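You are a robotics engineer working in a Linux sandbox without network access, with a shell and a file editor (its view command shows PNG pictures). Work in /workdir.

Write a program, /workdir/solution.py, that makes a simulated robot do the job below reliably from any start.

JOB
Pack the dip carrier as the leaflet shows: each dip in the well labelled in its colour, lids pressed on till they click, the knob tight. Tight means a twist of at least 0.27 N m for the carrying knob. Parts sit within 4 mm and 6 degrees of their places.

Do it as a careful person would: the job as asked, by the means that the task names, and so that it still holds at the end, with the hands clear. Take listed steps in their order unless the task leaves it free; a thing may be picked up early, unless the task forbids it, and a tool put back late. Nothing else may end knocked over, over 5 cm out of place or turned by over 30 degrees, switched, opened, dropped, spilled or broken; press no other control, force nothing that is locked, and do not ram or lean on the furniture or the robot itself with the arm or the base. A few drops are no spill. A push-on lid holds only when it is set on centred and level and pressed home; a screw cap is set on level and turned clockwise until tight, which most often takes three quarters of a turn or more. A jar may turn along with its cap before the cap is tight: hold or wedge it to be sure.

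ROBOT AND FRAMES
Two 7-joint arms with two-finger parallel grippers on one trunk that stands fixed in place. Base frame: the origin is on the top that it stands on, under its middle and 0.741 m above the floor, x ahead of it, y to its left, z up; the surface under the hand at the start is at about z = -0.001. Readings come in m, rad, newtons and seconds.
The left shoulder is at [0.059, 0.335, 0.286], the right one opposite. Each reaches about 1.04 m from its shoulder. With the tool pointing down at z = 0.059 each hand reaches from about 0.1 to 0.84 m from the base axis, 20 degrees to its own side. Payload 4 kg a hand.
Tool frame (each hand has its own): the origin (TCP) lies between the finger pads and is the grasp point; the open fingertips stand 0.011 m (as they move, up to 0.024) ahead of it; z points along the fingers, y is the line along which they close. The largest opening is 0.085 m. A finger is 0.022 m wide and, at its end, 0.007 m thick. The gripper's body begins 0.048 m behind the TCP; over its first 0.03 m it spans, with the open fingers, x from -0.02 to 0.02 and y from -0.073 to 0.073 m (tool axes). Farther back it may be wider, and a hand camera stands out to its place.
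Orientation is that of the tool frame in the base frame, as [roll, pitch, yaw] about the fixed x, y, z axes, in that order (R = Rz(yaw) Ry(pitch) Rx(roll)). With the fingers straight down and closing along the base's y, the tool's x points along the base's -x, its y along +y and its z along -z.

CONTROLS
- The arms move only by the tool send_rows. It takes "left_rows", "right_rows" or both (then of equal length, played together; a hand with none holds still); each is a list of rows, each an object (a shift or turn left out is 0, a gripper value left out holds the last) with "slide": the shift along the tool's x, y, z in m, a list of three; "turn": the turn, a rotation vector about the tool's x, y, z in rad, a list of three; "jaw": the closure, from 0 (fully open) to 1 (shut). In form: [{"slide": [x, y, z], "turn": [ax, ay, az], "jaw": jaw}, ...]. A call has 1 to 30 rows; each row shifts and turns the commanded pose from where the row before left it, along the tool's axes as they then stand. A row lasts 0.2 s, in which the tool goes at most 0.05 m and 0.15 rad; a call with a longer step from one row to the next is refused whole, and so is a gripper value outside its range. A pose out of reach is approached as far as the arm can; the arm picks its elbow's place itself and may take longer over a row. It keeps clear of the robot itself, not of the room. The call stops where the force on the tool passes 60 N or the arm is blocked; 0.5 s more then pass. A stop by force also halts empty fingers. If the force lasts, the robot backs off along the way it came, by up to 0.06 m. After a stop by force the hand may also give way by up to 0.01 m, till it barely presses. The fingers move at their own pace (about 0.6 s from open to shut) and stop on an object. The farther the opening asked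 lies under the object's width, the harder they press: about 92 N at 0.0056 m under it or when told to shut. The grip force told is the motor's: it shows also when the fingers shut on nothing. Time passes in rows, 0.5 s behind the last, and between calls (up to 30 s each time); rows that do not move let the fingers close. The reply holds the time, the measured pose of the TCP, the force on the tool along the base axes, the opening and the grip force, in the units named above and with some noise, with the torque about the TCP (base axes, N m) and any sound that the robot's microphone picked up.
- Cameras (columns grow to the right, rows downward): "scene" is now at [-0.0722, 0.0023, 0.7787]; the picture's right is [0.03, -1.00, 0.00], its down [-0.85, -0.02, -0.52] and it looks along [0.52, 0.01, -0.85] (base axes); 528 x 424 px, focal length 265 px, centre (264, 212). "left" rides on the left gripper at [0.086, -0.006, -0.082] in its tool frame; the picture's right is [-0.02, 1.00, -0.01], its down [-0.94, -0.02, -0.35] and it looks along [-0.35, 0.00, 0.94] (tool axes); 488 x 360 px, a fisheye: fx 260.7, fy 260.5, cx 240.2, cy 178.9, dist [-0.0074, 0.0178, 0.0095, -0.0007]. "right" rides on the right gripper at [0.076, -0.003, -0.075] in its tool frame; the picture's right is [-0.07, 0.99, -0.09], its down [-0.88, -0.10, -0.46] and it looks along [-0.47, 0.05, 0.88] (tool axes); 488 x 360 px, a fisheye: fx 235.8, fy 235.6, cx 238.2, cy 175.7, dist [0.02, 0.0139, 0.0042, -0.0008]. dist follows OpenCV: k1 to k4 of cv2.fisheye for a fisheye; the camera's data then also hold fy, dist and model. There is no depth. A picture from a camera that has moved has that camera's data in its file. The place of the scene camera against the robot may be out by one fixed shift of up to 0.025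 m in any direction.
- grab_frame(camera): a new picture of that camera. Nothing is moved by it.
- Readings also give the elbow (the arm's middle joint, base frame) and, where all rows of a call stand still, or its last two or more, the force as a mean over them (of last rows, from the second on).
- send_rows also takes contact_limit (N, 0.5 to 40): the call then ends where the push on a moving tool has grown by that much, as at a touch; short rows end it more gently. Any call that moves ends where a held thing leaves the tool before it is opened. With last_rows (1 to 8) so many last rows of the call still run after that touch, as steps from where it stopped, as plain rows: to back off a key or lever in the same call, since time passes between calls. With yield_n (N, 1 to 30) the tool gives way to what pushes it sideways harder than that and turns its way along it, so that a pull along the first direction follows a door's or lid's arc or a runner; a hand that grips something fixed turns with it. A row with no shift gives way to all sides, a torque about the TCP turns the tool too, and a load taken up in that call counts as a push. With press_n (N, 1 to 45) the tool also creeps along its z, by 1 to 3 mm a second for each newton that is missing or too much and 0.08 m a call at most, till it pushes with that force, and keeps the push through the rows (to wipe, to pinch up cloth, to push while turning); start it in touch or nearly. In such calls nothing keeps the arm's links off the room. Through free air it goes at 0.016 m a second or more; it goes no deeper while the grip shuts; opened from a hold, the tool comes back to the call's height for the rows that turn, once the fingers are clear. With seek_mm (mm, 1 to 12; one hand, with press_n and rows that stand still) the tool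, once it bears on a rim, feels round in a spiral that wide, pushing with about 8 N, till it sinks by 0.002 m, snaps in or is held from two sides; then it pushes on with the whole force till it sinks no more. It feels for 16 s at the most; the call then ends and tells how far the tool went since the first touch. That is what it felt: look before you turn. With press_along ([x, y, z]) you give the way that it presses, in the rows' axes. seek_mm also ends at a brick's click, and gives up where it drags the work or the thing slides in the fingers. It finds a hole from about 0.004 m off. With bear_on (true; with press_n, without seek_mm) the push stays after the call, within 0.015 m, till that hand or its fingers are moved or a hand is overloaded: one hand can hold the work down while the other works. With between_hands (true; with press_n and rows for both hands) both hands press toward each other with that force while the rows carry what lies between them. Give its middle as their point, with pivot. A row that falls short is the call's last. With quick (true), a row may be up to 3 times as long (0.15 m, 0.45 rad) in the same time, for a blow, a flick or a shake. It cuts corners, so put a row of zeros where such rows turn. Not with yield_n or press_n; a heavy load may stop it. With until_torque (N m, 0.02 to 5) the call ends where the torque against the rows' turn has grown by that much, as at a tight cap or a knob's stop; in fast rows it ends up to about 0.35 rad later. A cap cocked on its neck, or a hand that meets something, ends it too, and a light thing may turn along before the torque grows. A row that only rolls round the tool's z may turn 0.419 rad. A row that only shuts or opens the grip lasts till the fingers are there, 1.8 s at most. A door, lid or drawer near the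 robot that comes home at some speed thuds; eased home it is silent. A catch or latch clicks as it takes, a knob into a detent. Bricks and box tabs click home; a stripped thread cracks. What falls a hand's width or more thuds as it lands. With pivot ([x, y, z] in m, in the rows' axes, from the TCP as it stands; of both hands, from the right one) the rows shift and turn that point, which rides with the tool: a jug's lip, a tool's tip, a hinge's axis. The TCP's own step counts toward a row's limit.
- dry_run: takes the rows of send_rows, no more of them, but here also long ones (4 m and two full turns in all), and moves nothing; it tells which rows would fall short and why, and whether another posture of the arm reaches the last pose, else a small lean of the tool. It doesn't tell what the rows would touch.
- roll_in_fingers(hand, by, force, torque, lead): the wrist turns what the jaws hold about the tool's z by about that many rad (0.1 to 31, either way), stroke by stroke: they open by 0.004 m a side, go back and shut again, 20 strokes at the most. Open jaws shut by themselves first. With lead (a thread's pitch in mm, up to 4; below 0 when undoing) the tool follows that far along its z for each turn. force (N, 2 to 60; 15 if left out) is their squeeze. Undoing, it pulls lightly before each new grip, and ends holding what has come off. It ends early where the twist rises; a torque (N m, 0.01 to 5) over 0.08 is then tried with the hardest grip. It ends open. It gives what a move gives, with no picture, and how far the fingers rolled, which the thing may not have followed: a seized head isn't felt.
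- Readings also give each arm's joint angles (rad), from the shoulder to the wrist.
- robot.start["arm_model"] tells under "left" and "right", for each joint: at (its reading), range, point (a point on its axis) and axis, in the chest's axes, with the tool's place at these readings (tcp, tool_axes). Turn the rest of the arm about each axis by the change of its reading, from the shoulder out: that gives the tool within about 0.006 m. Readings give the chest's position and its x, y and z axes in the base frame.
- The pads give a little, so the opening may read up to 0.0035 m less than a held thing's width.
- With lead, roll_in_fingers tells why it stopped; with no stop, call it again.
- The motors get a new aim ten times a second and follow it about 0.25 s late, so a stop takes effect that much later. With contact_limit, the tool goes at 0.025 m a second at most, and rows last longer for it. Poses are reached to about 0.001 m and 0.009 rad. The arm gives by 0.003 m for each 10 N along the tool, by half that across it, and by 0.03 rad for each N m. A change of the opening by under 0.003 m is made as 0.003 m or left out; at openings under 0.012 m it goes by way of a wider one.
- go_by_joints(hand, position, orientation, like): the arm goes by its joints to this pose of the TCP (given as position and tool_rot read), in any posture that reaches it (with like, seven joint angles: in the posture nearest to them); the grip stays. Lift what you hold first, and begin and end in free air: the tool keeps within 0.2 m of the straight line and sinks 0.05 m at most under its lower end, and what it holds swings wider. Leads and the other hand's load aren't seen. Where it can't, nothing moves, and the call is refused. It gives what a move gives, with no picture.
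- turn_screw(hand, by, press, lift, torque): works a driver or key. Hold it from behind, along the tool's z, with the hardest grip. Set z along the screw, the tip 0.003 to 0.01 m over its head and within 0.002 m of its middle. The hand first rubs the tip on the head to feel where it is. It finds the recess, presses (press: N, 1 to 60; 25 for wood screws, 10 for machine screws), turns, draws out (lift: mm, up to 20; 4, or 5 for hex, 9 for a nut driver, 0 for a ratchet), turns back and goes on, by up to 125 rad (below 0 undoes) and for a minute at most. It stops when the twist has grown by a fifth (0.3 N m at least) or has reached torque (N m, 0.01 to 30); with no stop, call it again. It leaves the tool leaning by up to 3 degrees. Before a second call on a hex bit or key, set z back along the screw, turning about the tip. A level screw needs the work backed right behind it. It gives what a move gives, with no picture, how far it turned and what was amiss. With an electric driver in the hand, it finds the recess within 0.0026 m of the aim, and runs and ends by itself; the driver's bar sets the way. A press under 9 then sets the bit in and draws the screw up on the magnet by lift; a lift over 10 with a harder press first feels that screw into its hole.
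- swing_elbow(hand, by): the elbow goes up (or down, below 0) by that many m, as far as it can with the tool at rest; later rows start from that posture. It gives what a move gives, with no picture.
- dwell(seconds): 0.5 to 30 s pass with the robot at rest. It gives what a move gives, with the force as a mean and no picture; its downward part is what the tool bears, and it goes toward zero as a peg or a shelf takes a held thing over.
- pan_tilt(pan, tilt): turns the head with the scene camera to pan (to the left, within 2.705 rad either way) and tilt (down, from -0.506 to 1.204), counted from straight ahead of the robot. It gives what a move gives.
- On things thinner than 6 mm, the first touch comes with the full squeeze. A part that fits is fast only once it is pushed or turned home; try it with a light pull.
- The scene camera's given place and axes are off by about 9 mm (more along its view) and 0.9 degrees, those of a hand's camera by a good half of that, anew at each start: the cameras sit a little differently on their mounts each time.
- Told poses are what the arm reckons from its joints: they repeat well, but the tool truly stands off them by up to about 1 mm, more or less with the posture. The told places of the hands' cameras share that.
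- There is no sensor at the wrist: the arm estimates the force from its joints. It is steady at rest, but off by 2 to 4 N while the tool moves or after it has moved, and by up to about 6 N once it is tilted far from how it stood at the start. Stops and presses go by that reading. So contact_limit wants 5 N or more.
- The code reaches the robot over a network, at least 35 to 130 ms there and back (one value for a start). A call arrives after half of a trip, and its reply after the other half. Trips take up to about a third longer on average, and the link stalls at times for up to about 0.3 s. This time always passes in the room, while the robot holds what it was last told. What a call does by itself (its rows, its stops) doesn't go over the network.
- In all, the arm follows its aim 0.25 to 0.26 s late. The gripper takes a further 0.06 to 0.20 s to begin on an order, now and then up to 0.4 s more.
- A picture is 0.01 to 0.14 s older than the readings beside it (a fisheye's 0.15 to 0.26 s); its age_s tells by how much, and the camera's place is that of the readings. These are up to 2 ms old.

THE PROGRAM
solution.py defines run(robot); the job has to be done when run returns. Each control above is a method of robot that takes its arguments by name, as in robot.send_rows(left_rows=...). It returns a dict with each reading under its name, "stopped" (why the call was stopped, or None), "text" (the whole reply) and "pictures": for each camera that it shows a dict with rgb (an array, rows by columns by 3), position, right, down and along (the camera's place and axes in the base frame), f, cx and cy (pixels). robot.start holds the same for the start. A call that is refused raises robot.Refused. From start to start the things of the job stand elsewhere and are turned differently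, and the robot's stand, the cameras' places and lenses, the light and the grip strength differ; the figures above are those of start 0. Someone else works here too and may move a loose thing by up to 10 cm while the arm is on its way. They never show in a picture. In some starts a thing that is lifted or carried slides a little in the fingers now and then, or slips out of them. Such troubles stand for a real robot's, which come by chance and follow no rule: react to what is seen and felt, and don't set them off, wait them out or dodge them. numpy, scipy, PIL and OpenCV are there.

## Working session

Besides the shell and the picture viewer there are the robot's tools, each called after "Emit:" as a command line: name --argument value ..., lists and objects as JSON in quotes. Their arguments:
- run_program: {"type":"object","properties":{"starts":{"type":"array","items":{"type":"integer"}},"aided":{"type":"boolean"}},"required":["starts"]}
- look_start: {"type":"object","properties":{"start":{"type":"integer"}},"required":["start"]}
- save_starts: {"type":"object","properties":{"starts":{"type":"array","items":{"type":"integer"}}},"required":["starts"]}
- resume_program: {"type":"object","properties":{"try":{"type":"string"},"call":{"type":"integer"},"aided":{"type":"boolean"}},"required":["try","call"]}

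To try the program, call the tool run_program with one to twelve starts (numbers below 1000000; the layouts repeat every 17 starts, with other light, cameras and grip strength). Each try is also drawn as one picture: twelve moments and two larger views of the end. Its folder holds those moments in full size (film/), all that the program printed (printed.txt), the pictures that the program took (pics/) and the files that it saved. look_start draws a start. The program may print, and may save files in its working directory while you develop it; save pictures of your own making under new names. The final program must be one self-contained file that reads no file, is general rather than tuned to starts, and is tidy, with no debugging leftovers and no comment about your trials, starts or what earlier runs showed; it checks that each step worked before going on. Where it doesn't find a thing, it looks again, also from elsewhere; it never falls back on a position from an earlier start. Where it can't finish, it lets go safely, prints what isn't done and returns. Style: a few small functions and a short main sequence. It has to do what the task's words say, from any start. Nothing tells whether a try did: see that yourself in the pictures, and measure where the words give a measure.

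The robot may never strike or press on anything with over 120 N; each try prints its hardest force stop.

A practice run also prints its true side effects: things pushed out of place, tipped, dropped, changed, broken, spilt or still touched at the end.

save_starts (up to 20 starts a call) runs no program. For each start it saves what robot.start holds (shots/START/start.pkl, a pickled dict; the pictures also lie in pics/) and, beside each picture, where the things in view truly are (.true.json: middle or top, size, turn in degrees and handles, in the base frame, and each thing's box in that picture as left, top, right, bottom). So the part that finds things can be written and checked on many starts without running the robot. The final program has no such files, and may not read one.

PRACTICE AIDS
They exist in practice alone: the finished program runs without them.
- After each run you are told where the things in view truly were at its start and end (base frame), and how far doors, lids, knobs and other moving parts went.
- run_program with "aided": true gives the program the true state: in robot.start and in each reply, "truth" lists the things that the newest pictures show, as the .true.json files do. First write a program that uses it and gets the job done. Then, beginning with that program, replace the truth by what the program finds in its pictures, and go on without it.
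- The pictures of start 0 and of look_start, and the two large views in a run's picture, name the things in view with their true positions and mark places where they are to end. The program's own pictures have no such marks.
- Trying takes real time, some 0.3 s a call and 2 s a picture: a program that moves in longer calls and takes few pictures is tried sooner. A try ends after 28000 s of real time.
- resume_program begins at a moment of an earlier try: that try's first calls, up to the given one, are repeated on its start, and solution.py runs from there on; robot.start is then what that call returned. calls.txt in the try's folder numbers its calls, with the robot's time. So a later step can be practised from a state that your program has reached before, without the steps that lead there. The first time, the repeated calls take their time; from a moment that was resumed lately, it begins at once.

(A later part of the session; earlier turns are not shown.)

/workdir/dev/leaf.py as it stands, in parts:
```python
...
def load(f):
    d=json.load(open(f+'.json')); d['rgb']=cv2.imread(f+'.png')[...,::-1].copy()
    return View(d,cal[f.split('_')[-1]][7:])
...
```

```bash
cd /workdir; cat src/e_find.py src/f_job.py; cat dev/spy.py
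```

```text
# ---------------------------------------------------------------- finding things

# The wrist's twist, the hand's lean and the carrier's place in the tool's frame for each calibration picture.
CALIBRATION_VIEWS = [(-2.0, 0.0, (0.03, 0.0, 0.17)), (-1.6, 0.35, (0.03, 0.07, 0.13)), (-0.8, -0.3, (0.04, -0.06, 0.14)),
                     (0.0, 0.0, (0.03, 0.07, 0.11)), (0.8, 0.35, (0.03, -0.07, 0.13)), (1.6, -0.3, (0.04, 0.06, 0.14)),
                     (2.0, 0.0, (0.03, -0.07, 0.11))]


def find_layout(bench):
    """Find the carrier from high up, and the boards to its two sides."""
    for swing in (0.0, 0.6, -1.2):
        for arm in bench.arms:
            arm.follow(arm.arc(arm.from_polar(0.2, arm.polar(*arm.aim)[1] + swing, 0.34, 0, 0, -0.4), 0.32), settle=True)
        views = [arm.picture() for arm in bench.arms]
        score, carrier = max((spot_carrier([view], (0.38, 0, 0.015), 0.4) for view in views), key=lambda each: each[0])
        if score > 0.42:
            bench.carrier, bench.middle = carrier, carrier.point(None, -CARRIER_THICKNESS)
            side = toward_blue_board(views, bench.middle)
            bench.back = np.cross(side, UP) * np.sign(side[1])
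            bench.boards = {kind: BOARD_DISTANCE * (side if kind in (POT, DISC) else -side) + bench.middle for kind in KINDS}
            return
    raise Setback("the carrier is not to be seen")


def find_carrier(bench, arm, opening=FULL_OPENING):
    """Look for the carrier round where it last stood, and tell its wells apart by their labels."""
    old, empty = bench.carrier, bench.vacant(POT)
    for twist in (0.0, 1.5, -1.5):
        view = bench.look(arm, old.centre, (0.03, 0, 0.22), 0.1, twist, opening)
        seen = spot_carrier([view], old.centre, 0.1, [old.scale])[1]
        seen = fit_carrier(view, seen.aligned(old.yaw) if len(empty) > 1 else replace(seen, yaw=old.yaw), empty)
        if seen:
            if bench.labels is not None and norm(seen.centre - old.centre) > 0.015:
                turned = [replace(seen, yaw=seen.yaw + well * np.pi / 3) for well in WELLS]
                seen = min(turned, key=lambda each: np.trace(np.minimum(colour_gaps(label_colours([view], each), bench.labels), 1)))
            return bench.note_carrier(seen)
    raise Setback("the carrier is not where it was")


def calibrate_camera(bench, arm):
    """Circle the empty carrier to learn how a hand's camera sits, how large the set is, and the labels' colours."""
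    for _ in range(3):
        views = [bench.look(arm, bench.carrier.centre, offset, lean, twist) for twist, lean, offset in CALIBRATION_VIEWS]
        carrier = calibrate(views, bench.carrier)
        if carrier:
            bench.carrier, bench.labels = carrier, label_colours(views, carrier)
            return
        find_carrier(bench, arm)
    raise Setback("the pictures of the carrier do not agree")


def take_stock(bench, views, kinds, middle, half, least_support):
    """Note the parts that some views show round a place and that are not known yet."""
    def known(part):
        return any(other.kind is part.kind and norm((other.top - part.top)[:2]) < 0.02 for other in bench.loose + bench.packed)

    middle = np.append(middle[:2], bench.carrier.point(None, -CARRIER_THICKNESS)[2])
    for kind in filter(bench.vacant, kinds):
        guesses = spot_parts(views, kind, bench.carrier.scale, middle, half, len(bench.vacant(kind)) + int(50 * half))
        for part in sorted((fit_part(views, guess) for guess in guesses if not known(guess)), key=lambda each: -each.support):
            if part.support > least_support and not known(part):
                bench.loose.append(replace(part, colour=dip_colour(views, part)))


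def survey(bench, middle, kinds):
    """Look over an area from four sides, other ones each time, and note afresh what lies there."""
    arm, first = bench.nearest(middle), bearing(bench.back) + np.pi / 4 * (1 + bench.surveys // 2)
    bench.surveys += 1
    views = [bench.look(arm, middle + 0.11 * level(first + i * np.pi / 2), (0.02, 0, 0.2), 0.15) for i in range(4)]
    bench.loose = [part for part in bench.loose if part.kind not in kinds or norm(part.top - middle) > 0.25]
    take_stock(bench, views, kinds, middle, 0.3, 0.33)
    for kind in kinds:
        for doubtful in sorted(bench.stock(kind), key=lambda part: -part.support)[len(bench.vacant(kind)):]:
            bench.loose.remove(doubtful)


def search(bench, kind, places=()):
    """Survey some places, the board for this kind and then its surroundings, till all such parts are accounted for."""
    board = bench.boards[kind]
    for place in [*places, board, bench.carrier.centre, board - 0.15 * bench.back, 1.5 * board - 0.5 * bench.middle]:
        survey(bench, place, [other for other in KINDS if norm(bench.boards[other] - board) < 0.01])
        if len(bench.stock(kind)) == len(bench.vacant(kind)):
            return


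def inspect(bench, arm, part):
    """Measure a part from near by, and make sure that nothing has been put beside it. Returns the views."""
    views = [bench.look(arm, part.top, (0.04, 0.06, 0.09))]
    views.append(bench.look(arm, part.top, (0.04, -0.06, 0.09), twist=arm.polar(*arm.aim)[3]))
    remeasure(part, views)
    take_stock(bench, views, KINDS, part.top, 0.12, 0.55)
    if any(len(bench.stock(kind)) > len(bench.vacant(kind)) for kind in KINDS):
        raise Setback("parts have been moved")
    part.colour = max(part.colour, dip_colour(views, part), key=lambda colour: np.nan_to_num(np.ptp(colour)))
    return views


def remeasure(part, views):
    """Update a part from some views, of which the newest has to show it as well."""
    found = fit_part(views, part)
    if norm(found.axis[:2]) < 0.1:
        found = fit_part(views, replace(found, axis=UP), (0.001, 0.001, 0.001, 1e-4, 1e-4))
    if found.support < 0.3 or rim_support(found, views[-1]) < 0.22:
        raise Setback(f"the {part.kind.name} is not where it was")
    part.top, part.axis = found.top, found.axis


def choose_well(bench, part):
    """For a dip the well labelled in its colour, for a lid the nearest open dip."""
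    wells = bench.vacant(part.kind)
    if part.kind is POT:
        pots = bench.stock(POT)
        _, columns = linear_sum_assignment(colour_gaps([pot.colour for pot in pots], bench.labels[wells]))
        return wells[columns[pots.index(part)]]
    return min(wells, key=lambda well: norm(bench.carrier.point(well) - part.top))


# ---------------------------------------------------------------- handling parts

FINGER_GAP = 0.012  # how much wider than a part the fingers pass it
GRIP_LEANS = np.linspace(-0.7, 0.7, 15)


def plan_grasp(bench, part, arms):
    """The grasp that is best both where a part lies and at its seat."""
    def cost(stance):
        return stance.cost + stance.arm.parked + bench.stance(stance.arm, stance.hold, bench.seat(part), UP, opening).cost

    opening = part.width + FINGER_GAP
    stances = [bench.stance(arm, Hold.grasping(part, lean), part.top, part.axis, opening) for arm in arms for lean in GRIP_LEANS]
    best = min(stances, key=cost)
    return replace(best, cost=cost(best))


def reach_round(bench, part, stance, views=()):
    """Bring the open fingers down round a part, after a last look at it."""
    arm = stance.arm
    bench.travel(arm, stance.pose(part.top + 0.045 * UP, part.axis), FULL_OPENING, 0.12)
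    remeasure(part, [*views, arm.picture()])
    arm.line(*stance.pose(part.top + 0.032 * UP, part.axis), opening=part.width + FINGER_GAP, settle=True)
    if arm.feel_down(0.032, 7, 0.005) < 0.028:
        raise Setback(f"the fingers met something beside the {part.kind.name}")


def grip(arm, part):
    """Close a little farther each time till the fingers just press: the dips' cups crack under a firm grip."""
    for further in np.arange(5) * 0.0004:
        arm.jaws(part.width - part.kind.squeeze - further)
        if arm.grip_force() > 1.2:
            hold = Hold.found(part, *arm.pose)
            return replace(hold, offset=hold.offset * (1, 0, 1))
        arm.jaws(part.width + 0.004)
    raise Setback(f"the fingers closed on no {part.kind.name}")


def let_go(arm, part):
    with suppress(Setback):
        arm.jaws(part.width + FINGER_GAP - 0.002)
    arm.back_off(0.055)


def take_aim(bench, part, arm, hold):
    """Carry a part to just short of its seat, and measure both. Returns the stance and the seat."""
    for _ in range(3):
        stance = bench.stance(arm, hold, bench.seat(part), UP, part.width + FINGER_GAP)
        position, axes = stance.pose(bench.carrier.point(part.well, STUD_TOP + part.kind.height + 0.012))
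        bench.travel(arm, (position - 0.045 * level(stance.heading), axes), height=position[2])
        view = arm.picture()
        carrier = fit_carrier(view, bench.carrier, bench.vacant(POT))
        if carrier:
            bench.note_carrier(carrier)
            return replace(stance, hold=seen_hold(view, part, hold)), seen_seat(bench, view, part)
        find_carrier(bench, arm, opening=None)
    raise Setback("the carrier cannot be made out")


def seen_hold(view, part, hold):
    """How a part sits in the fingers now; it may have slid down or swung a little."""
    position, axes = view.arm.pose
    held = replace(part, top=position + axes @ hold.offset, axis=axes @ hold.axis)
    found = fit_part([view], held, (0.0004, 0.0004, 0.002, 0.02, 0.08), axes, 20)
    return Hold.found(found, position, axes) if found.support > 0.3 else hold


def seen_seat(bench, view, part):
    """Where a part's top has to go; a lid follows its dip, which has some play in the well."""
    seat = bench.seat(part)
    if part.kind is LID:
        pot = Part(POT, part.scale, bench.carrier.point(part.well, POT.seat))
        pot = fit_part([view], pot, (0.003, 0.003, 1e-4, 0.003, 0.003))
        if pot.support < 0.3:
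            raise Setback("the dip for this lid cannot be made out")
        seat[:2] = pot.top[:2]
    return seat


def set_on(bench, part, arm, hold):
    """Lower a held part till it is felt to be down on its seat, trying a little to each side if it catches."""
    entry, beyond = part.kind.entry * part.scale, 0.002 if part.kind is POT else 0.005
    for aside in [np.zeros(3), *(0.002 * level(np.radians([0, 180, 90, 270])))]:
        stance, seat = take_aim(bench, part, arm, hold)
        position, axes = stance.pose(seat + entry * UP + rot(stance.heading * UP) @ aside)
        arm.line(np.append(position[:2], arm.aim[0][2]), axes)
        arm.line(position, step=0.015, settle=True)
        if arm.feel_down(entry + beyond) > entry - 0.0035:
            return
        arm.rise(0.03, step=0.01)
        hold = stance.hold
    raise Setback(f"the {part.kind.name} does not go down on its seat")


def put_back(bench, part, stance):
    """Set a held part down where it came from."""
    bench.travel(stance.arm, stance.pose(part.top + 0.02 * UP, part.axis))
    stance.arm.feel_down(0.021)
    let_go(stance.arm, part)


def is_seated(bench, part):
    error = part.top - bench.seat(part)
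    return norm(error[:2]) < 0.004 and -0.012 < error[2] < 0.0035 and norm(part.axis[:2]) < 0.13


def move_to_seat(bench, part, stance, views):
    arm = stance.arm
    reach_round(bench, part, stance, views)
    hold = grip(arm, part)
    try:
        arm.rise(0.03, step=0.01)
        set_on(bench, part, arm, hold)
    except Setback:
        if arm.grip_force() > 0.8:
            put_back(bench, part, stance)
        raise
    let_go(arm, part)
    arm.jaws(FULL_OPENING)
    found = fit_part([arm.picture()], replace(part, top=bench.seat(part), axis=UP), (0.001, 0.001, 0.002, 0.1, 0.1))
    part.top, part.axis = found.top, found.axis
    if found.support < 0.3 or not is_seated(bench, part):
        raise Setback(f"the {part.kind.name} is not seen on its seat")


def press_home(bench, arm, lid):
    """Push on the middle of a lid with the fingertips, harder and harder, till it clicks."""
    opening, twist = 0.02, arm.polar(*arm.aim)[3]
    holds = [Hold.leaning([0, 0, fingertip(opening)], lean) for lean in (0, 0.1, -0.1, 0.2, -0.2)]
    stance = min((bench.stance(arm, hold, lid.top, UP, opening, twist) for hold in holds), key=lambda each: each.cost)
    bench.travel(arm, stance.pose(lid.top + 0.045 * UP), opening, 0.09)
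    arm.rise(-0.036, settle=True)
    unloaded = np.array(arm.read("force"))
    arm.feel_down(0.016)
    for _ in range(14):
        push = arm.read("force") - unloaded
        if "snap" in arm.heard or push[2] > 48:
            break
        with suppress(Setback):
            arm.line(arm.aim[0] + [*(0.0001 * push[:2]), -0.004 if push[2] < 38 else -0.002], step=0.002)
    arm.back_off(0.05)
    if "snap" not in arm.heard:
        raise Setback("a lid did not click")


def stroke(arm, knob, step, torque, press):
    """Grip the knob and turn it till a torque is met, bearing down so that the carrier stays put. Returns the angle."""
    start, start_axes = arm.aim
    arm.jaws(0.0)
    unloaded = arm.read("force")[2]
    for _ in range(2):
        arm.rise(-(press - arm.read("force")[2] + unloaded) / 2600, step=0.003)
    pressed = arm.aim[0]
    angles = step * np.arange(1, 31)
    stopped = arm.follow([(pressed - THREAD_LEAD * a * UP, start_axes @ rot(a * UP)) for a in angles], until_torque=torque)
    angle = (turn_between(start_axes, arm.pose[1])[2] + 0.5) % (2 * np.pi) - 0.5
    if stopped:
        arm.aim = arm.pose
    end = start - THREAD_LEAD * angle * UP
    arm.line(end, step=0.005)
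    arm.jaws(knob.width + FINGER_GAP)
    arm.follow([(end, start_axes @ rot(a * UP)) for a in np.linspace(angle, 0, int(angle / 0.14) + 2)])
    return angle if stopped else np.inf


def screw_tight(bench, knob):
    """Turn the knob down stroke by stroke, till it stands a twist well over the one asked for."""
    stances = [bench.stance(arm, Hold.grasping(knob, 0), knob.top, twist=2.25) for arm in bench.arms]
    stance = min(stances, key=lambda each: each.cost + 5 * norm(each.arm.shoulder - knob.top))
    arm = stance.arm
    reach_round(bench, knob, stance, inspect(bench, arm, knob))
    tight = False
    for _ in range(15):
        if stroke(arm, knob, 0.15, 0.25, 18) < np.inf:
            tight = stroke(arm, knob, 0.03, TIGHT_TORQUE, 28) < 0.8
            if tight:
                break
    let_go(arm, knob)
    knob.top = bench.carrier.point(None, DISC.seat + KNOB.height)
    expected = knob.top[2]
    inspect(bench, arm, knob)
    if not tight or knob.top[2] > expected + 0.003:
        raise Setback("the knob is not down tight")


# ---------------------------------------------------------------- the job

def pack_next(bench, kind):
    """Bring the handiest loose part of a kind to its place and make it fast."""
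    if not bench.stock(kind):
        raise Setback(f"no loose {kind.name} is to be seen")
    for part in bench.stock(kind):
        part.well = choose_well(bench, part)
    part = min(bench.stock(kind), key=lambda each: plan_grasp(bench, each, bench.arms).cost)
    arm = plan_grasp(bench, part, bench.arms).arm
    views = inspect(bench, arm, part)
    part.well, arm.heard = choose_well(bench, part), ""
    if not is_seated(bench, part):
        move_to_seat(bench, part, plan_grasp(bench, part, [arm]), views)
    if kind is LID and "snap" not in arm.heard:
        press_home(bench, arm, part)
    if kind is KNOB:
        screw_tight(bench, part)
    bench.loose.remove(part)
    bench.packed.append(part)


def recover(bench, kind):
    """After a setback: draw the hand back and see how things stand now."""
    arm = min(bench.arms, key=lambda each: each.parked)
    place = arm.aim[0] * (1, 1, 0)
    arm.back_off(0.05)
    find_carrier(bench, arm)
    for other in KINDS:
        if other is kind or len(bench.stock(other)) > len(bench.vacant(other)):
            search(bench, other, [place])


def pack_all(bench, kind):
    setbacks, shaken = 0, False
    while bench.vacant(kind):
        try:
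            if shaken:
                recover(bench, kind)
            pack_next(bench, kind)
            shaken = False
        except Setback as setback:
            setbacks, shaken = setbacks + 1, True
            if setbacks > 7:
                raise
            print(f"Looking again, since {setback}.")


def run(robot):
    bench = Bench(robot)
    try:
        find_layout(bench)
        for arm in bench.arms:
            calibrate_camera(bench, arm)
        for kind in (LID, POT):
            search(bench, kind)
        for kind in KINDS:
            pack_all(bench, kind)
        print("The carrier is packed and its knob is tight.")
    except (Setback, robot.Refused) as trouble:
        missing = [f"{len(bench.vacant(kind))} x {kind.name}" for kind in KINDS if bench.vacant(kind)]
        print(f"Stopped, since {trouble}. Not done: {', '.join(missing)}.")
    for arm in bench.arms:
        if not arm.parked:
            arm.back_off(0.08)


# ======== dev logging wrapper
import pickle, sys, traceback, time
np.set_printoptions(precision=4, suppress=True, linewidth=200)
LOG=[]; G={'truth':None,'t':0,'n':0}
def _stack():
    f=sys._getframe(2); n=[]
    while f:
        if f.f_code.co_name not in('<listcomp>','picture','look','w','run','_init','pack_all','pack_next','<module>'): n.append(f.f_code.co_name)
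        if f.f_code.co_name=='run': break
        f=f.f_back
    return n
_vi=View.__init__
def _init(s,pic,arm):
    _vi(s,pic,arm); d=dict(pic); d.update(tag='<'.join(_stack()[:2]),hand=arm.side,p=arm.pose[0],R=arm.pose[1],width=arm.read('grip_width'),q=arm.read('joint angles'),truth=G['truth'],mount=arm.mount.copy(),carrier=G['B'].carrier and vars(G['B'].carrier).copy(),call=G['n'])
    s.i=len(LOG); LOG.append(d); s.d=d
View.__init__=_init
_bi=Bench.__init__
def _b(s,r): _bi(s,r); G['B']=s
Bench.__init__=_b
class Spy:
    def __init__(s,r): s.r=r; s.start=r.start; s.Refused=r.Refused
    def __getattr__(s,n):
        def f(**k):
            o=getattr(s.r,n)(**k); G['n']+=1
            if n=='grab_frame': G['truth']=o.get('truth')
            else:
                G['t']=o['time_s']
                ex=[l[:170] for l in o['text'].split('\n') if not l.startswith(('time_s','left_','right_','chest','head','left joints','right joints')) and 'asked' not in l]
                if ex and ex!=['heard: snap']: print('   [%.0f s call %d]'%(o['time_s'],G['n']),ex,_stack()[:6])
            return o
        return f
def _terr(part):
    T=[t for t in G['truth'] or [] if t['name'].endswith({'dip':' dip','lid':'dip lid','keeper disc':'disc','knob':'knob'}[part.kind.name])]
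    if not T: return ''
    c=part.top-part.axis*part.kind.height*part.scale/2; t=min(T,key=lambda t:norm(c-t['centre']))
    return '%s err %s tilt %d'%(t['name'][:7],((c-t['centre'])*1e3).round(1),t['tilt'])
def _tilt(a): return round(float(np.degrees(np.arccos(min(a[2],1)))),1)
def _wrap(name,after):
    fn=globals()[name]
    def w(*a,**k):
        r=fn(*a,**k); after(r,*a,**k); return r
    globals()[name]=w
_wrap('calibrate',lambda r,views,c:print('cal',views[0].arm.side,r,views[0].arm.mount))
_wrap('find_carrier',lambda r,b,*a,**k:print('carrier',b.carrier))
_wrap('survey',lambda r,b,m,kinds:print('survey v%d'%len(LOG),m[:2],[(p.kind.name[:3],tuple((p.top*1e3).astype(int).tolist()),round(float(p.support),2),_tilt(p.axis)) for p in b.loose if p.kind in kinds]))
_wrap('reach_round',lambda r,b,p,st,*a:print('[%.0f c%d v%d]'%(G['t'],G['n'],len(LOG)-1),p.kind.name,'well',p.well,st.arm.side,p.top,'tilt',_tilt(p.axis),'lean %.1f cost %.1f'%(np.arcsin(st.hold.axis[0]),st.cost),_terr(p)))
_wrap('grip',lambda r,arm,p:print('     grip %.1f mm %.1f N'%((p.width-arm.read('grip_width'))*1e3,arm.read('gripper_force'))))
def _sh(r,view,part,hold):
    p,A=view.arm.pose; view.d['hold']=(hold.offset,hold.axis)
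    print('     inhand',((r.offset-hold.offset)*1e3).round(1),'deg',np.degrees(np.cross(hold.axis,r.axis)).round(1),'before:',_terr(replace(part,top=p+A@hold.offset,axis=A@hold.axis))[8:],'after:',_terr(replace(part,top=p+A@r.offset,axis=A@r.axis))[8:])
_wrap('seen_hold',_sh)
_fd=Arm.feel_down
def _f(s,by,*a):
    r=_fd(s,by,*a); G['short']=by-r; return r
Arm.feel_down=_f
_wrap('set_on',lambda r,b,p,*a:G.update(seat=G['short']*1e3-(2 if p.kind is POT else 5)))
def _is(r,b,p):
    if norm(p.top-b.seat(p))<0.03: print('     seated',r,'contact %.1f'%G.get('seat',99),((p.top-b.seat(p))*1e3).round(1),_tilt(p.axis),_terr(p))
_wrap('is_seated',_is)
_bo=Arm.back_off
def _o(s,by): G['F']=s.read('force'); return _bo(s,by)
Arm.back_off=_o
_wrap('press_home',lambda r,*a:print('     pressed',G['F']))
_fo=Arm.follow
def _w(s,*a,**k):
    r=_fo(s,*a,**k)
    if 'until_torque' in k: G['F']=(s.read('force'),s.read('ft_torque')[2])
    return r
Arm.follow=_w
_wrap('stroke',lambda r,arm,*a:print('     stroke %.2f'%r,G['F'],arm.pose[0]))
_run=run
def run(robot):
    try: _run(Spy(robot))
    finally: pickle.dump(LOG,open('views.pkl','wb')); print('cpu %.0f'%time.process_time())
```

```bash
cd /workdir; cut -c1-330 runs/017_start21/printed.txt | head -70; echo ------; cut -c1-330 runs/017_start19/printed.txt | head -40; ls runs/017_start19; sed -n 30,45p runs/017_start19/calls.txt | cut -c1-300
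```

```text
cal left Carrier(centre=array([0.3838, 0.0322, 0.0115]), yaw=np.float64(0.23419234509799), scale=np.float64(1.0413876728987623)) [-0.0026 -0.0035  0.0019 -0.0079 -0.0018  0.0066]
cal right Carrier(centre=array([0.3843, 0.0321, 0.0111]), yaw=np.float64(0.23426331908976772), scale=np.float64(1.042502367997726)) [ 0.0028  0.003  -0.005  -0.0012  0.0025  0.003 ]
survey v20 [ 0.4025 -0.2463] [('lid', (375, -297, 11), 0.83, 2.7), ('lid', (370, -198, 11), 0.82, 0.6), ('lid', (505, -313, 11), 0.8, 2.1), ('lid', (287, -280, 11), 0.69, 0.8), ('lid', (292, -362, 10), 0.6, 2.3), ('lid', (397, -385, 6), 0.52, 11.2), ('kno', (454, -204, 40), 0.77, 0.8)]
survey v24 [0.3635 0.3123] [('dip', (411, 356, 38), 0.77, 0.3), ('dip', (345, 438, 28), 0.7, 1.8), ('dip', (362, 212, 37), 0.68, 1.9), ('dip', (229, 318, 37), 0.66, 1.5), ('dip', (253, 210, 37), 0.61, 1.4), ('dip', (231, 418, 33), 0.57, 19.5), ('kee', (454, 266, 17), 0.86, 0.5)]
[130 c60 v26] dip well 5 left [0.3453 0.438  0.0282] tilt 0.0 lean 0.0 cost 0.0 curry d err [ 0.3 -1.  -0.1] tilt 0
     grip 0.5 mm 1.5 N
     inhand [-0.1  0.2 -0.1] deg [-0.1 -0.1  0. ] before: err [0.2 0.1 0.4] tilt 0 after: err [-0.1  0.   0.6] tilt 0
     seated True contact -0.3 [1.5 0.  1.2] 2.2 curry d err [-0.9 -1.   1.5] tilt 0
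[163 c82 v31] dip well 1 left [0.4116 0.3558 0.0389] tilt 0.0 lean 0.0 cost 0.0 garlic  err [-0.4 -0.2  1.7] tilt 0
     grip 0.5 mm 1.6 N
     inhand [-0.1  0.2  0.5] deg [-0.2  0.9  0. ] before: err [-0.3 -0.5  0.8] tilt 0 after: err [-0.4 -0.8  0.3] tilt 0
     seated True contact -2.0 [ 0.1  0.4 -1.7] 1.0 garlic  err [-0.3  0.4 -1.1] tilt 0
[193 c104 v36] dip well 4 left [0.3626 0.2125 0.0372] tilt 0.0 lean 0.0 cost 0.2 herb di err [-0.4 -0.5 -0. ] tilt 0
     grip 0.5 mm 2.3 N
     inhand [-0.1  0.4 -0.3] deg [-0.3 -0.4  0. ] before: err [-0.6 -0.2 -0.1] tilt 0 after: err [-0.6 -0.8  0.2] tilt 0
     seated True contact -2.0 [-0.2 -0.3 -2.3] 1.2 herb di err [-1.4 -0.8 -1.7] tilt 0
[238 c129 v41] dip well 2 right [0.2536 0.2108 0.0369] tilt 0.0 lean 0.0 cost 0.1 chili d err [ 0.6 -0.2 -0.4] tilt 0
     grip 0.5 mm 2.9 N
     inhand [-0.3  0.5 -0.2] deg [-0.5 -0.2  0. ] before: err [-0.5 -0.1 -0.8] tilt 0 after: err [-0.8 -0.8 -0.6] tilt 0
     seated True contact -2.0 [-0.1  0.5 -3.7] 2.4 chili d err [-2.  -0.7 -3.1] tilt 0
   [266 s call 150] ['right hand out of reach, approached as far as the arm can: row 16 (row 16: the arm would meet the other arm; short by 0.015 m and 0.0 rad)'] ['send', 'follow', '_w', 'travel', 'inspect']
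Looking again, since right hand out of reach, approached as far as the arm can: row 16 (row 16: the arm would meet the other arm; short by 0.015 m and 0.0 rad).
carrier Carrier(centre=array([0.3838, 0.0324, 0.0112]), yaw=np.float64(0.23351968816848218), scale=np.float64(1.042502367997726))
survey v49 [0.1753 0.2705] [('kee', (454, 266, 17), 0.86, 0.5), ('dip', (229, 318, 38), 0.69, 1.3), ('dip', (231, 418, 32), 0.54, 19.7)]
   [316 s call 169] ['left hand out of reach, approached as far as the arm can: row 7 (row 7: the arm would meet the other arm; short by 0.012 m and 0.07 rad)'] ['send', 'follow', '_w', 'park', 'make_way', 'travel']
Looking again, since left hand out of reach, approached as far as the arm can: row 7 (row 7: the arm would meet the other arm; short by 0.012 m and 0.07 rad).
   [317 s call 170] ['right hand out of reach, approached as far as the arm can: row 1 (row 1: the arm would meet the other arm; short by 0.01 m and 0.0 rad)'] ['send', 'follow', '_w', 'line', 'back_off', '_o']
   [318 s call 171] ['right hand out of reach, approached as far as the arm can: row 1 (row 1: the arm would meet the other arm; short by 0.01 m and 0.0 rad)'] ['send', 'follow', '_w', 'line', 'back_off', '_o']
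   [319 s call 172] ['right hand out of reach, approached as far as the arm can: row 1 (row 1: the arm would meet the other arm; short by 0.022 m and 0.0 rad)'] ['send', 'follow', '_w', 'travel', 'find_carrier', 'recover']
Looking again, since right hand out of reach, approached as far as the arm can: row 1 (row 1: the arm would meet the other arm; short by 0.022 m and 0.0 rad).
   [320 s call 173] ['right hand out of reach, approached as far as the arm can: row 1 (row 1: the arm would meet the other arm; short by 0.01 m and 0.0 rad)'] ['send', 'follow', '_w', 'line', 'back_off', '_o']
   [320 s call 174] ['right hand out of reach, approached as far as the arm can: row 1 (row 1: the arm would meet the other arm; short by 0.01 m and 0.0 rad)'] ['send', 'follow', '_w', 'line', 'back_off', '_o']
   [321 s call 175] ['right hand out of reach, approached as far as the arm can: row 1 (row 1: the arm would meet the other arm; short by 0.022 m and 0.0 rad)'] ['send', 'follow', '_w', 'travel', 'find_carrier', 'recover']
Looking again, since right hand out of reach, approached as far as the arm can: row 1 (row 1: the arm would meet the other arm; short by 0.022 m and 0.0 rad).
   [322 s call 176] ['right hand out of reach, approached as far as the arm can: row 1 (row 1: the arm would meet the other arm; short by 0.01 m and 0.0 rad)'] ['send', 'follow', '_w', 'line', 'back_off', '_o']
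   [323 s call 177] ['right hand out of reach, approached as far as the arm can: row 1 (row 1: the arm would meet the other arm; short by 0.01 m and 0.0 rad)'] ['send', 'follow', '_w', 'line', 'back_off', '_o']
   [324 s call 178] ['right hand out of reach, approached as far as the arm can: row 1 (row 1: the arm would meet the other arm; short by 0.022 m and 0.0 rad)'] ['send', 'follow', '_w', 'travel', 'find_carrier', 'recover']
Looking again, since right hand out of reach, approached as far as the arm can: row 1 (row 1: the arm would meet the other arm; short by 0.022 m and 0.0 rad).
   [324 s call 179] ['right hand out of reach, approached as far as the arm can: row 1 (row 1: the arm would meet the other arm; short by 0.01 m and 0.0 rad)'] ['send', 'follow', '_w', 'line', 'back_off', '_o']
   [325 s call 180] ['right hand out of reach, approached as far as the arm can: row 1 (row 1: the arm would meet the other arm; short by 0.01 m and 0.0 rad)'] ['send', 'follow', '_w', 'line', 'back_off', '_o']
   [326 s call 181] ['right hand out of reach, approached as far as the arm can: row 1 (row 1: the arm would meet the other arm; short by 0.022 m and 0.0 rad)'] ['send', 'follow', '_w', 'travel', 'find_carrier', 'recover']
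Looking again, since right hand out of reach, approached as far as the arm can: row 1 (row 1: the arm would meet the other arm; short by 0.022 m and 0.0 rad).
   [327 s call 182] ['right hand out of reach, approached as far as the arm can: row 1 (row 1: the arm would meet the other arm; short by 0.01 m and 0.0 rad)'] ['send', 'follow', '_w', 'line', 'back_off', '_o']
   [328 s call 183] ['right hand out of reach, approached as far as the arm can: row 1 (row 1: the arm would meet the other arm; short by 0.01 m and 0.0 rad)'] ['send', 'follow', '_w', 'line', 'back_off', '_o']
   [329 s call 184] ['right hand out of reach, approached as far as the arm can: row 1 (row 1: the arm would meet the other arm; short by 0.022 m and 0.0 rad)'] ['send', 'follow', '_w', 'travel', 'find_carrier', 'recover']
Looking again, since right hand out of reach, approached as far as the arm can: row 1 (row 1: the arm would meet the other arm; short by 0.022 m and 0.0 rad).
   [329 s call 185] ['right hand out of reach, approached as far as the arm can: row 1 (row 1: the arm would meet the other arm; short by 0.01 m and 0.0 rad)'] ['send', 'follow', '_w', 'line', 'back_off', '_o']
   [330 s call 186] ['right hand out of reach, approached as far as the arm can: row 1 (row 1: the arm would meet the other arm; short by 0.01 m and 0.0 rad)'] ['send', 'follow', '_w', 'line', 'back_off', '_o']
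   [331 s call 187] ['right hand out of reach, approached as far as the arm can: row 1 (row 1: the arm would meet the other arm; short by 0.022 m and 0.0 rad)'] ['send', 'follow', '_w', 'travel', 'find_carrier', 'recover']
Stopped, since right hand out of reach, approached as far as the arm can: row 1 (row 1: the arm would meet the other arm; short by 0.022 m and 0.0 rad). Not done: 2 x dip, 6 x lid, 1 x keeper disc, 1 x knob.
   [332 s call 188] ['right hand out of reach, approached as far as the arm can: row 1 (row 1: the arm would meet the other arm; short by 0.011 m and 0.0 rad)'] ['send', 'follow', '_w', 'line', 'back_off', '_o']
   [333 s call 189] ['right hand out of reach, approached as far as the arm can: row 1 (row 1: the arm would meet the other arm; short by 0.011 m and 0.0 rad)'] ['send', 'follow', '_w', 'line', 'back_off', '_o']
cpu 24
------
cal left Carrier(centre=array([0.2621, 0.025 , 0.0171]), yaw=np.float64(0.1558466880044374), scale=np.float64(1.09426248491513)) [-0.0019  0.0034 -0.0014 -0.0024 -0.0035 -0.0024]
cal right Carrier(centre=array([0.2619, 0.0269, 0.0186]), yaw=np.float64(0.15350131607709977), scale=np.float64(1.0914720930339865)) [-0.0046 -0.0023 -0.0043  0.004   0.0055  0.0019]
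   [86 s call 39] ['the right upper arm leant on something, up to 434 N', 'hardest press of base, trunk or arm so far: 434 N', 'stops so far: 1', 'stopped in row 6 (right hand): the arm was blocked (upper arm on something outside); the commanded pose is now the measured one'] ['send', 'follow', '_w', 'travel', 'survey', 'search'
Stopped, since stopped in row 6 (right hand): the arm was blocked (upper arm on something outside); the commanded pose is now the measured one. Not done: 6 x dip, 6 x lid, 1 x keeper disc, 1 x knob.
   [88 s call 40] ['the right upper arm leant on something, up to 458 N', 'hardest press of base, trunk or arm so far: 458 N', 'stops so far: 1'] ['send', 'follow', '_w', 'line', 'back_off', '_o']
cpu 3
calls.txt
film
film.png
pics
printed.txt
solution.py
views.pkl
30 67.0 s grab_frame
31 71.2 s send_rows
32 71.2 s grab_frame
33 74.0 s send_rows
34 74.0 s grab_frame
35 80.2 s send_rows
36 80.2 s grab_frame
37 83.6 s send_rows
38 83.6 s grab_frame
39 86.2 s send_rows
40 88.1 s send_rows
```

```bash
cd /workdir; python3 -c "
import pickle,numpy as np
np.set_printoptions(precision=4,suppress=True,linewidth=200)
s=pickle.load(open('shots/19/start.pkl','rb'))
print(s.keys())
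for k,v in s['arm_model'].items():
    print(k)
    if isinstance(v,dict):
        for a,b in v.items(): print(a,np.array(b))
    else: print(v)
print(s['text'])
"; cat dev/off.py; ls shots/19 shots/19/pics
```

```text
dict_keys(['stopped', 'text', 'time_s', 'left_position', 'left_tool_rot', 'left_force', 'left_ft_torque', 'left_grip_width', 'left_gripper_force', 'left_joint angles', 'left_elbow', 'right_position', 'right_tool_rot', 'right_force', 'right_ft_torque', 'right_grip_width', 'right_gripper_force', 'right_joint angles', 'right_elbow', 'chest position', 'chest axes', 'pictures', 'arm_model'])
left
at [ 0.1698  0.0716 -0.4185  1.612   0.029   1.4624  2.5518]
range [[-3.0543  3.0543]
 [-2.1991  2.1991]
 [-3.0543  3.0543]
 [ 0.0349  2.5307]
 [-3.0543  3.0543]
 [-2.042   2.042 ]
 [-3.0543  3.0543]]
point [[ 0.06    0.33   -0.1283]
 [ 0.0609  0.3353  0.    ]
 [ 0.0768  0.339   0.2099]
 [ 0.0881  0.3312  0.4199]
 [ 0.2568  0.2105  0.3979]
 [ 0.3441  0.1517  0.3866]
 [ 0.3443  0.1513  0.2192]]
axis [[ 0.      0.     -1.    ]
 [ 0.1691  0.9856  0.    ]
 [ 0.0705 -0.0121  0.9974]
 [ 0.554   0.832  -0.0291]
 [ 0.8259 -0.5536 -0.1065]
 [ 0.5568  0.8307 -0.0003]
 [ 0.0013 -0.0012 -1.    ]]
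slides [False False False False False False False]
tcp [0.3444 0.1512 0.0771]
tool_axes [[-1.      0.0007 -0.0013]
 [ 0.0008  1.     -0.0012]
 [ 0.0013 -0.0012 -1.    ]]
right
at [ 0.0148  0.2478 -0.5212  1.4233  0.122   1.5019  2.6108]
range [[-3.0543  3.0543]
 [-2.1991  2.1991]
 [-3.0543  3.0543]
 [ 0.0349  2.5307]
 [-3.0543  3.0543]
 [-2.042   2.042 ]
 [-3.0543  3.0543]]
point [[ 0.06   -0.33   -0.1283]
 [ 0.0601 -0.3354  0.    ]
 [ 0.1118 -0.341   0.204 ]
 [ 0.1602 -0.3347  0.4087]
 [ 0.3363 -0.2239  0.3954]
 [ 0.4274 -0.1702  0.3882]
 [ 0.4274 -0.1699  0.2207]]
axis [[ 0.      0.      1.    ]
 [-0.0149  0.9999  0.    ]
 [-0.2452 -0.0037 -0.9695]
 [-0.4956  0.8599  0.1221]
 [-0.8602 -0.5054  0.0678]
 [-0.5065  0.8622  0.0007]
 [-0.0005 -0.0011  1.    ]]
slides [False False False False False False False]
tcp [ 0.4274 -0.1697  0.0787]
tool_axes [[-1.     -0.0004 -0.0005]
 [-0.0004  1.      0.0011]
 [ 0.0005  0.0011 -1.    ]]
time_s: 0.0
left_position: [0.3444, 0.1512, 0.3628]
left_tool_rot: [-3.14, 0.002, -3.142]
left_force: [0.0, 0.0, 0.0]
left_ft_torque: [0.0, 0.0, 0.0]
left_grip_width: 0.0851
left_gripper_force: 0.0
left_joint angles: [0.169, 0.072, -0.419, 1.613, 0.03, 1.463, 2.552]
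left_elbow: [0.0881, 0.3311, 0.706]
right_position: [0.4273, -0.1697, 0.3644]
right_tool_rot: [3.14, 0.0, 3.141]
right_force: [0.0, 0.0, 0.0]
right_ft_torque: [0.0, 0.0, 0.0]
right_grip_width: 0.0851
right_gripper_force: 0.0
right_joint angles: [0.016, 0.248, -0.522, 1.422, 0.122, 1.503, 2.611]
right_elbow: [0.16, -0.335, 0.6949]
chest position: [-0.0, -0.0, 0.2858]
chest axes: [[1.0, 0.0, 0.0], [0.0, 1.0, 0.0], [0.0, 0.0, 1.0]]
"""offline harness"""
import pickle,sys,time,os,types
exec(open('/workdir/src/a_base.py').read()+open('/workdir/src/b_vision.py').read())
np.set_printoptions(precision=4, suppress=True, linewidth=200)
class FakeArm:
    def __init__(s,side): s.side=side; s.mount=np.zeros(6)
    def read(s,n): return s.w
    def view(s,d):
        s.pose=(d['p'],d['R']); s.w=d.get('width',0.085); v=View(d,s); v.d=d; return v
class Run:
    def __init__(s,name,cal=True):
        s.name=name; s.D=pickle.load(open(f'/workdir/runs/{name}/views.pkl','rb')); s.arms={h:FakeArm(h) for h in('left','right')}
        f=f'/workdir/runs/{name}/cal2.pkl'
        if cal and os.path.exists(f):
            s.cal=pickle.load(open(f,'rb'))
            for h in s.arms: s.arms[h].mount=s.cal[h][0]
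            s.scale=(s.cal['left'][1][4]+s.cal['right'][1][4])/2
    def v(s,i): v=s.arms[s.D[i]['hand']].view(s.D[i]); v.i=i; return v
    def views(s,tag,hand=None): return [s.v(i) for i,d in enumerate(s.D) if d['tag']==tag and hand in(None,d['hand'])]
def tr(v,name): return [t for t in v.d['truth'] if t['name'].endswith(name)]
RUNS=['013_start19','014_start21','014_start26','014_start29','014_start39']
def mont(ims,cols,out='/workdir/pics/m.png'):
    ims=list(ims)
    while len(ims)%cols: ims.append(ims[0]*0)
    cv2.imwrite(out,np.clip(np.vstack([np.hstack(ims[i:i+cols]) for i in range(0,len(ims),cols)])[...,::-1],0,255).astype(np.uint8))
def crop(v,pt,half=60,sc=3,px=(),text=''):
    c=v.project(np.array(pt,float)); M=np.array([[sc,0,(half-c[0])*sc],[0,sc,(half-c[1])*sc]],float); n=int(2*half*sc)
    im=cv2.warpAffine(v.d['rgb'],M,(n,n),flags=cv2.INTER_CUBIC)
    for P,col in zip(px,[(255,0,255),(0,255,255),(255,255,0)]):
        for u in ((P-c+half)*sc).round().astype(int):
            if 0<=u.min() and u.max()<n-1: im[u[1]:u[1]+2,u[0]:u[0]+2]=col
    cv2.putText(im,text,(3,12),0,0.4,(255,255,0),1)
    return im
KINDS={POT:' dip',LID:'dip lid',DISC:'disc',KNOB:'knob'} if 0 else [(POT,' dip'),(LID,'dip lid'),(DISC,'disc'),(KNOB,'knob')]
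def picks(R,kind):
    name=[n for k,n in KINDS if k is kind][0]
    for i,d in enumerate(R.D):
        if d['tag']=='hover '+kind.name:
            V=[R.v(j) for j in (i-2,i-1,i)]; t=min(tr(V[-1],name),key=lambda t:norm(t['centre']-d['p']))
            yield V,t
shots/19:
pics
start.pkl

shots/19/pics:
000_left.json
000_left.png
000_left.true.json
000_right.json
000_right.png
000_right.true.json
000_scene.json
000_scene.png
000_scene.true.json
```

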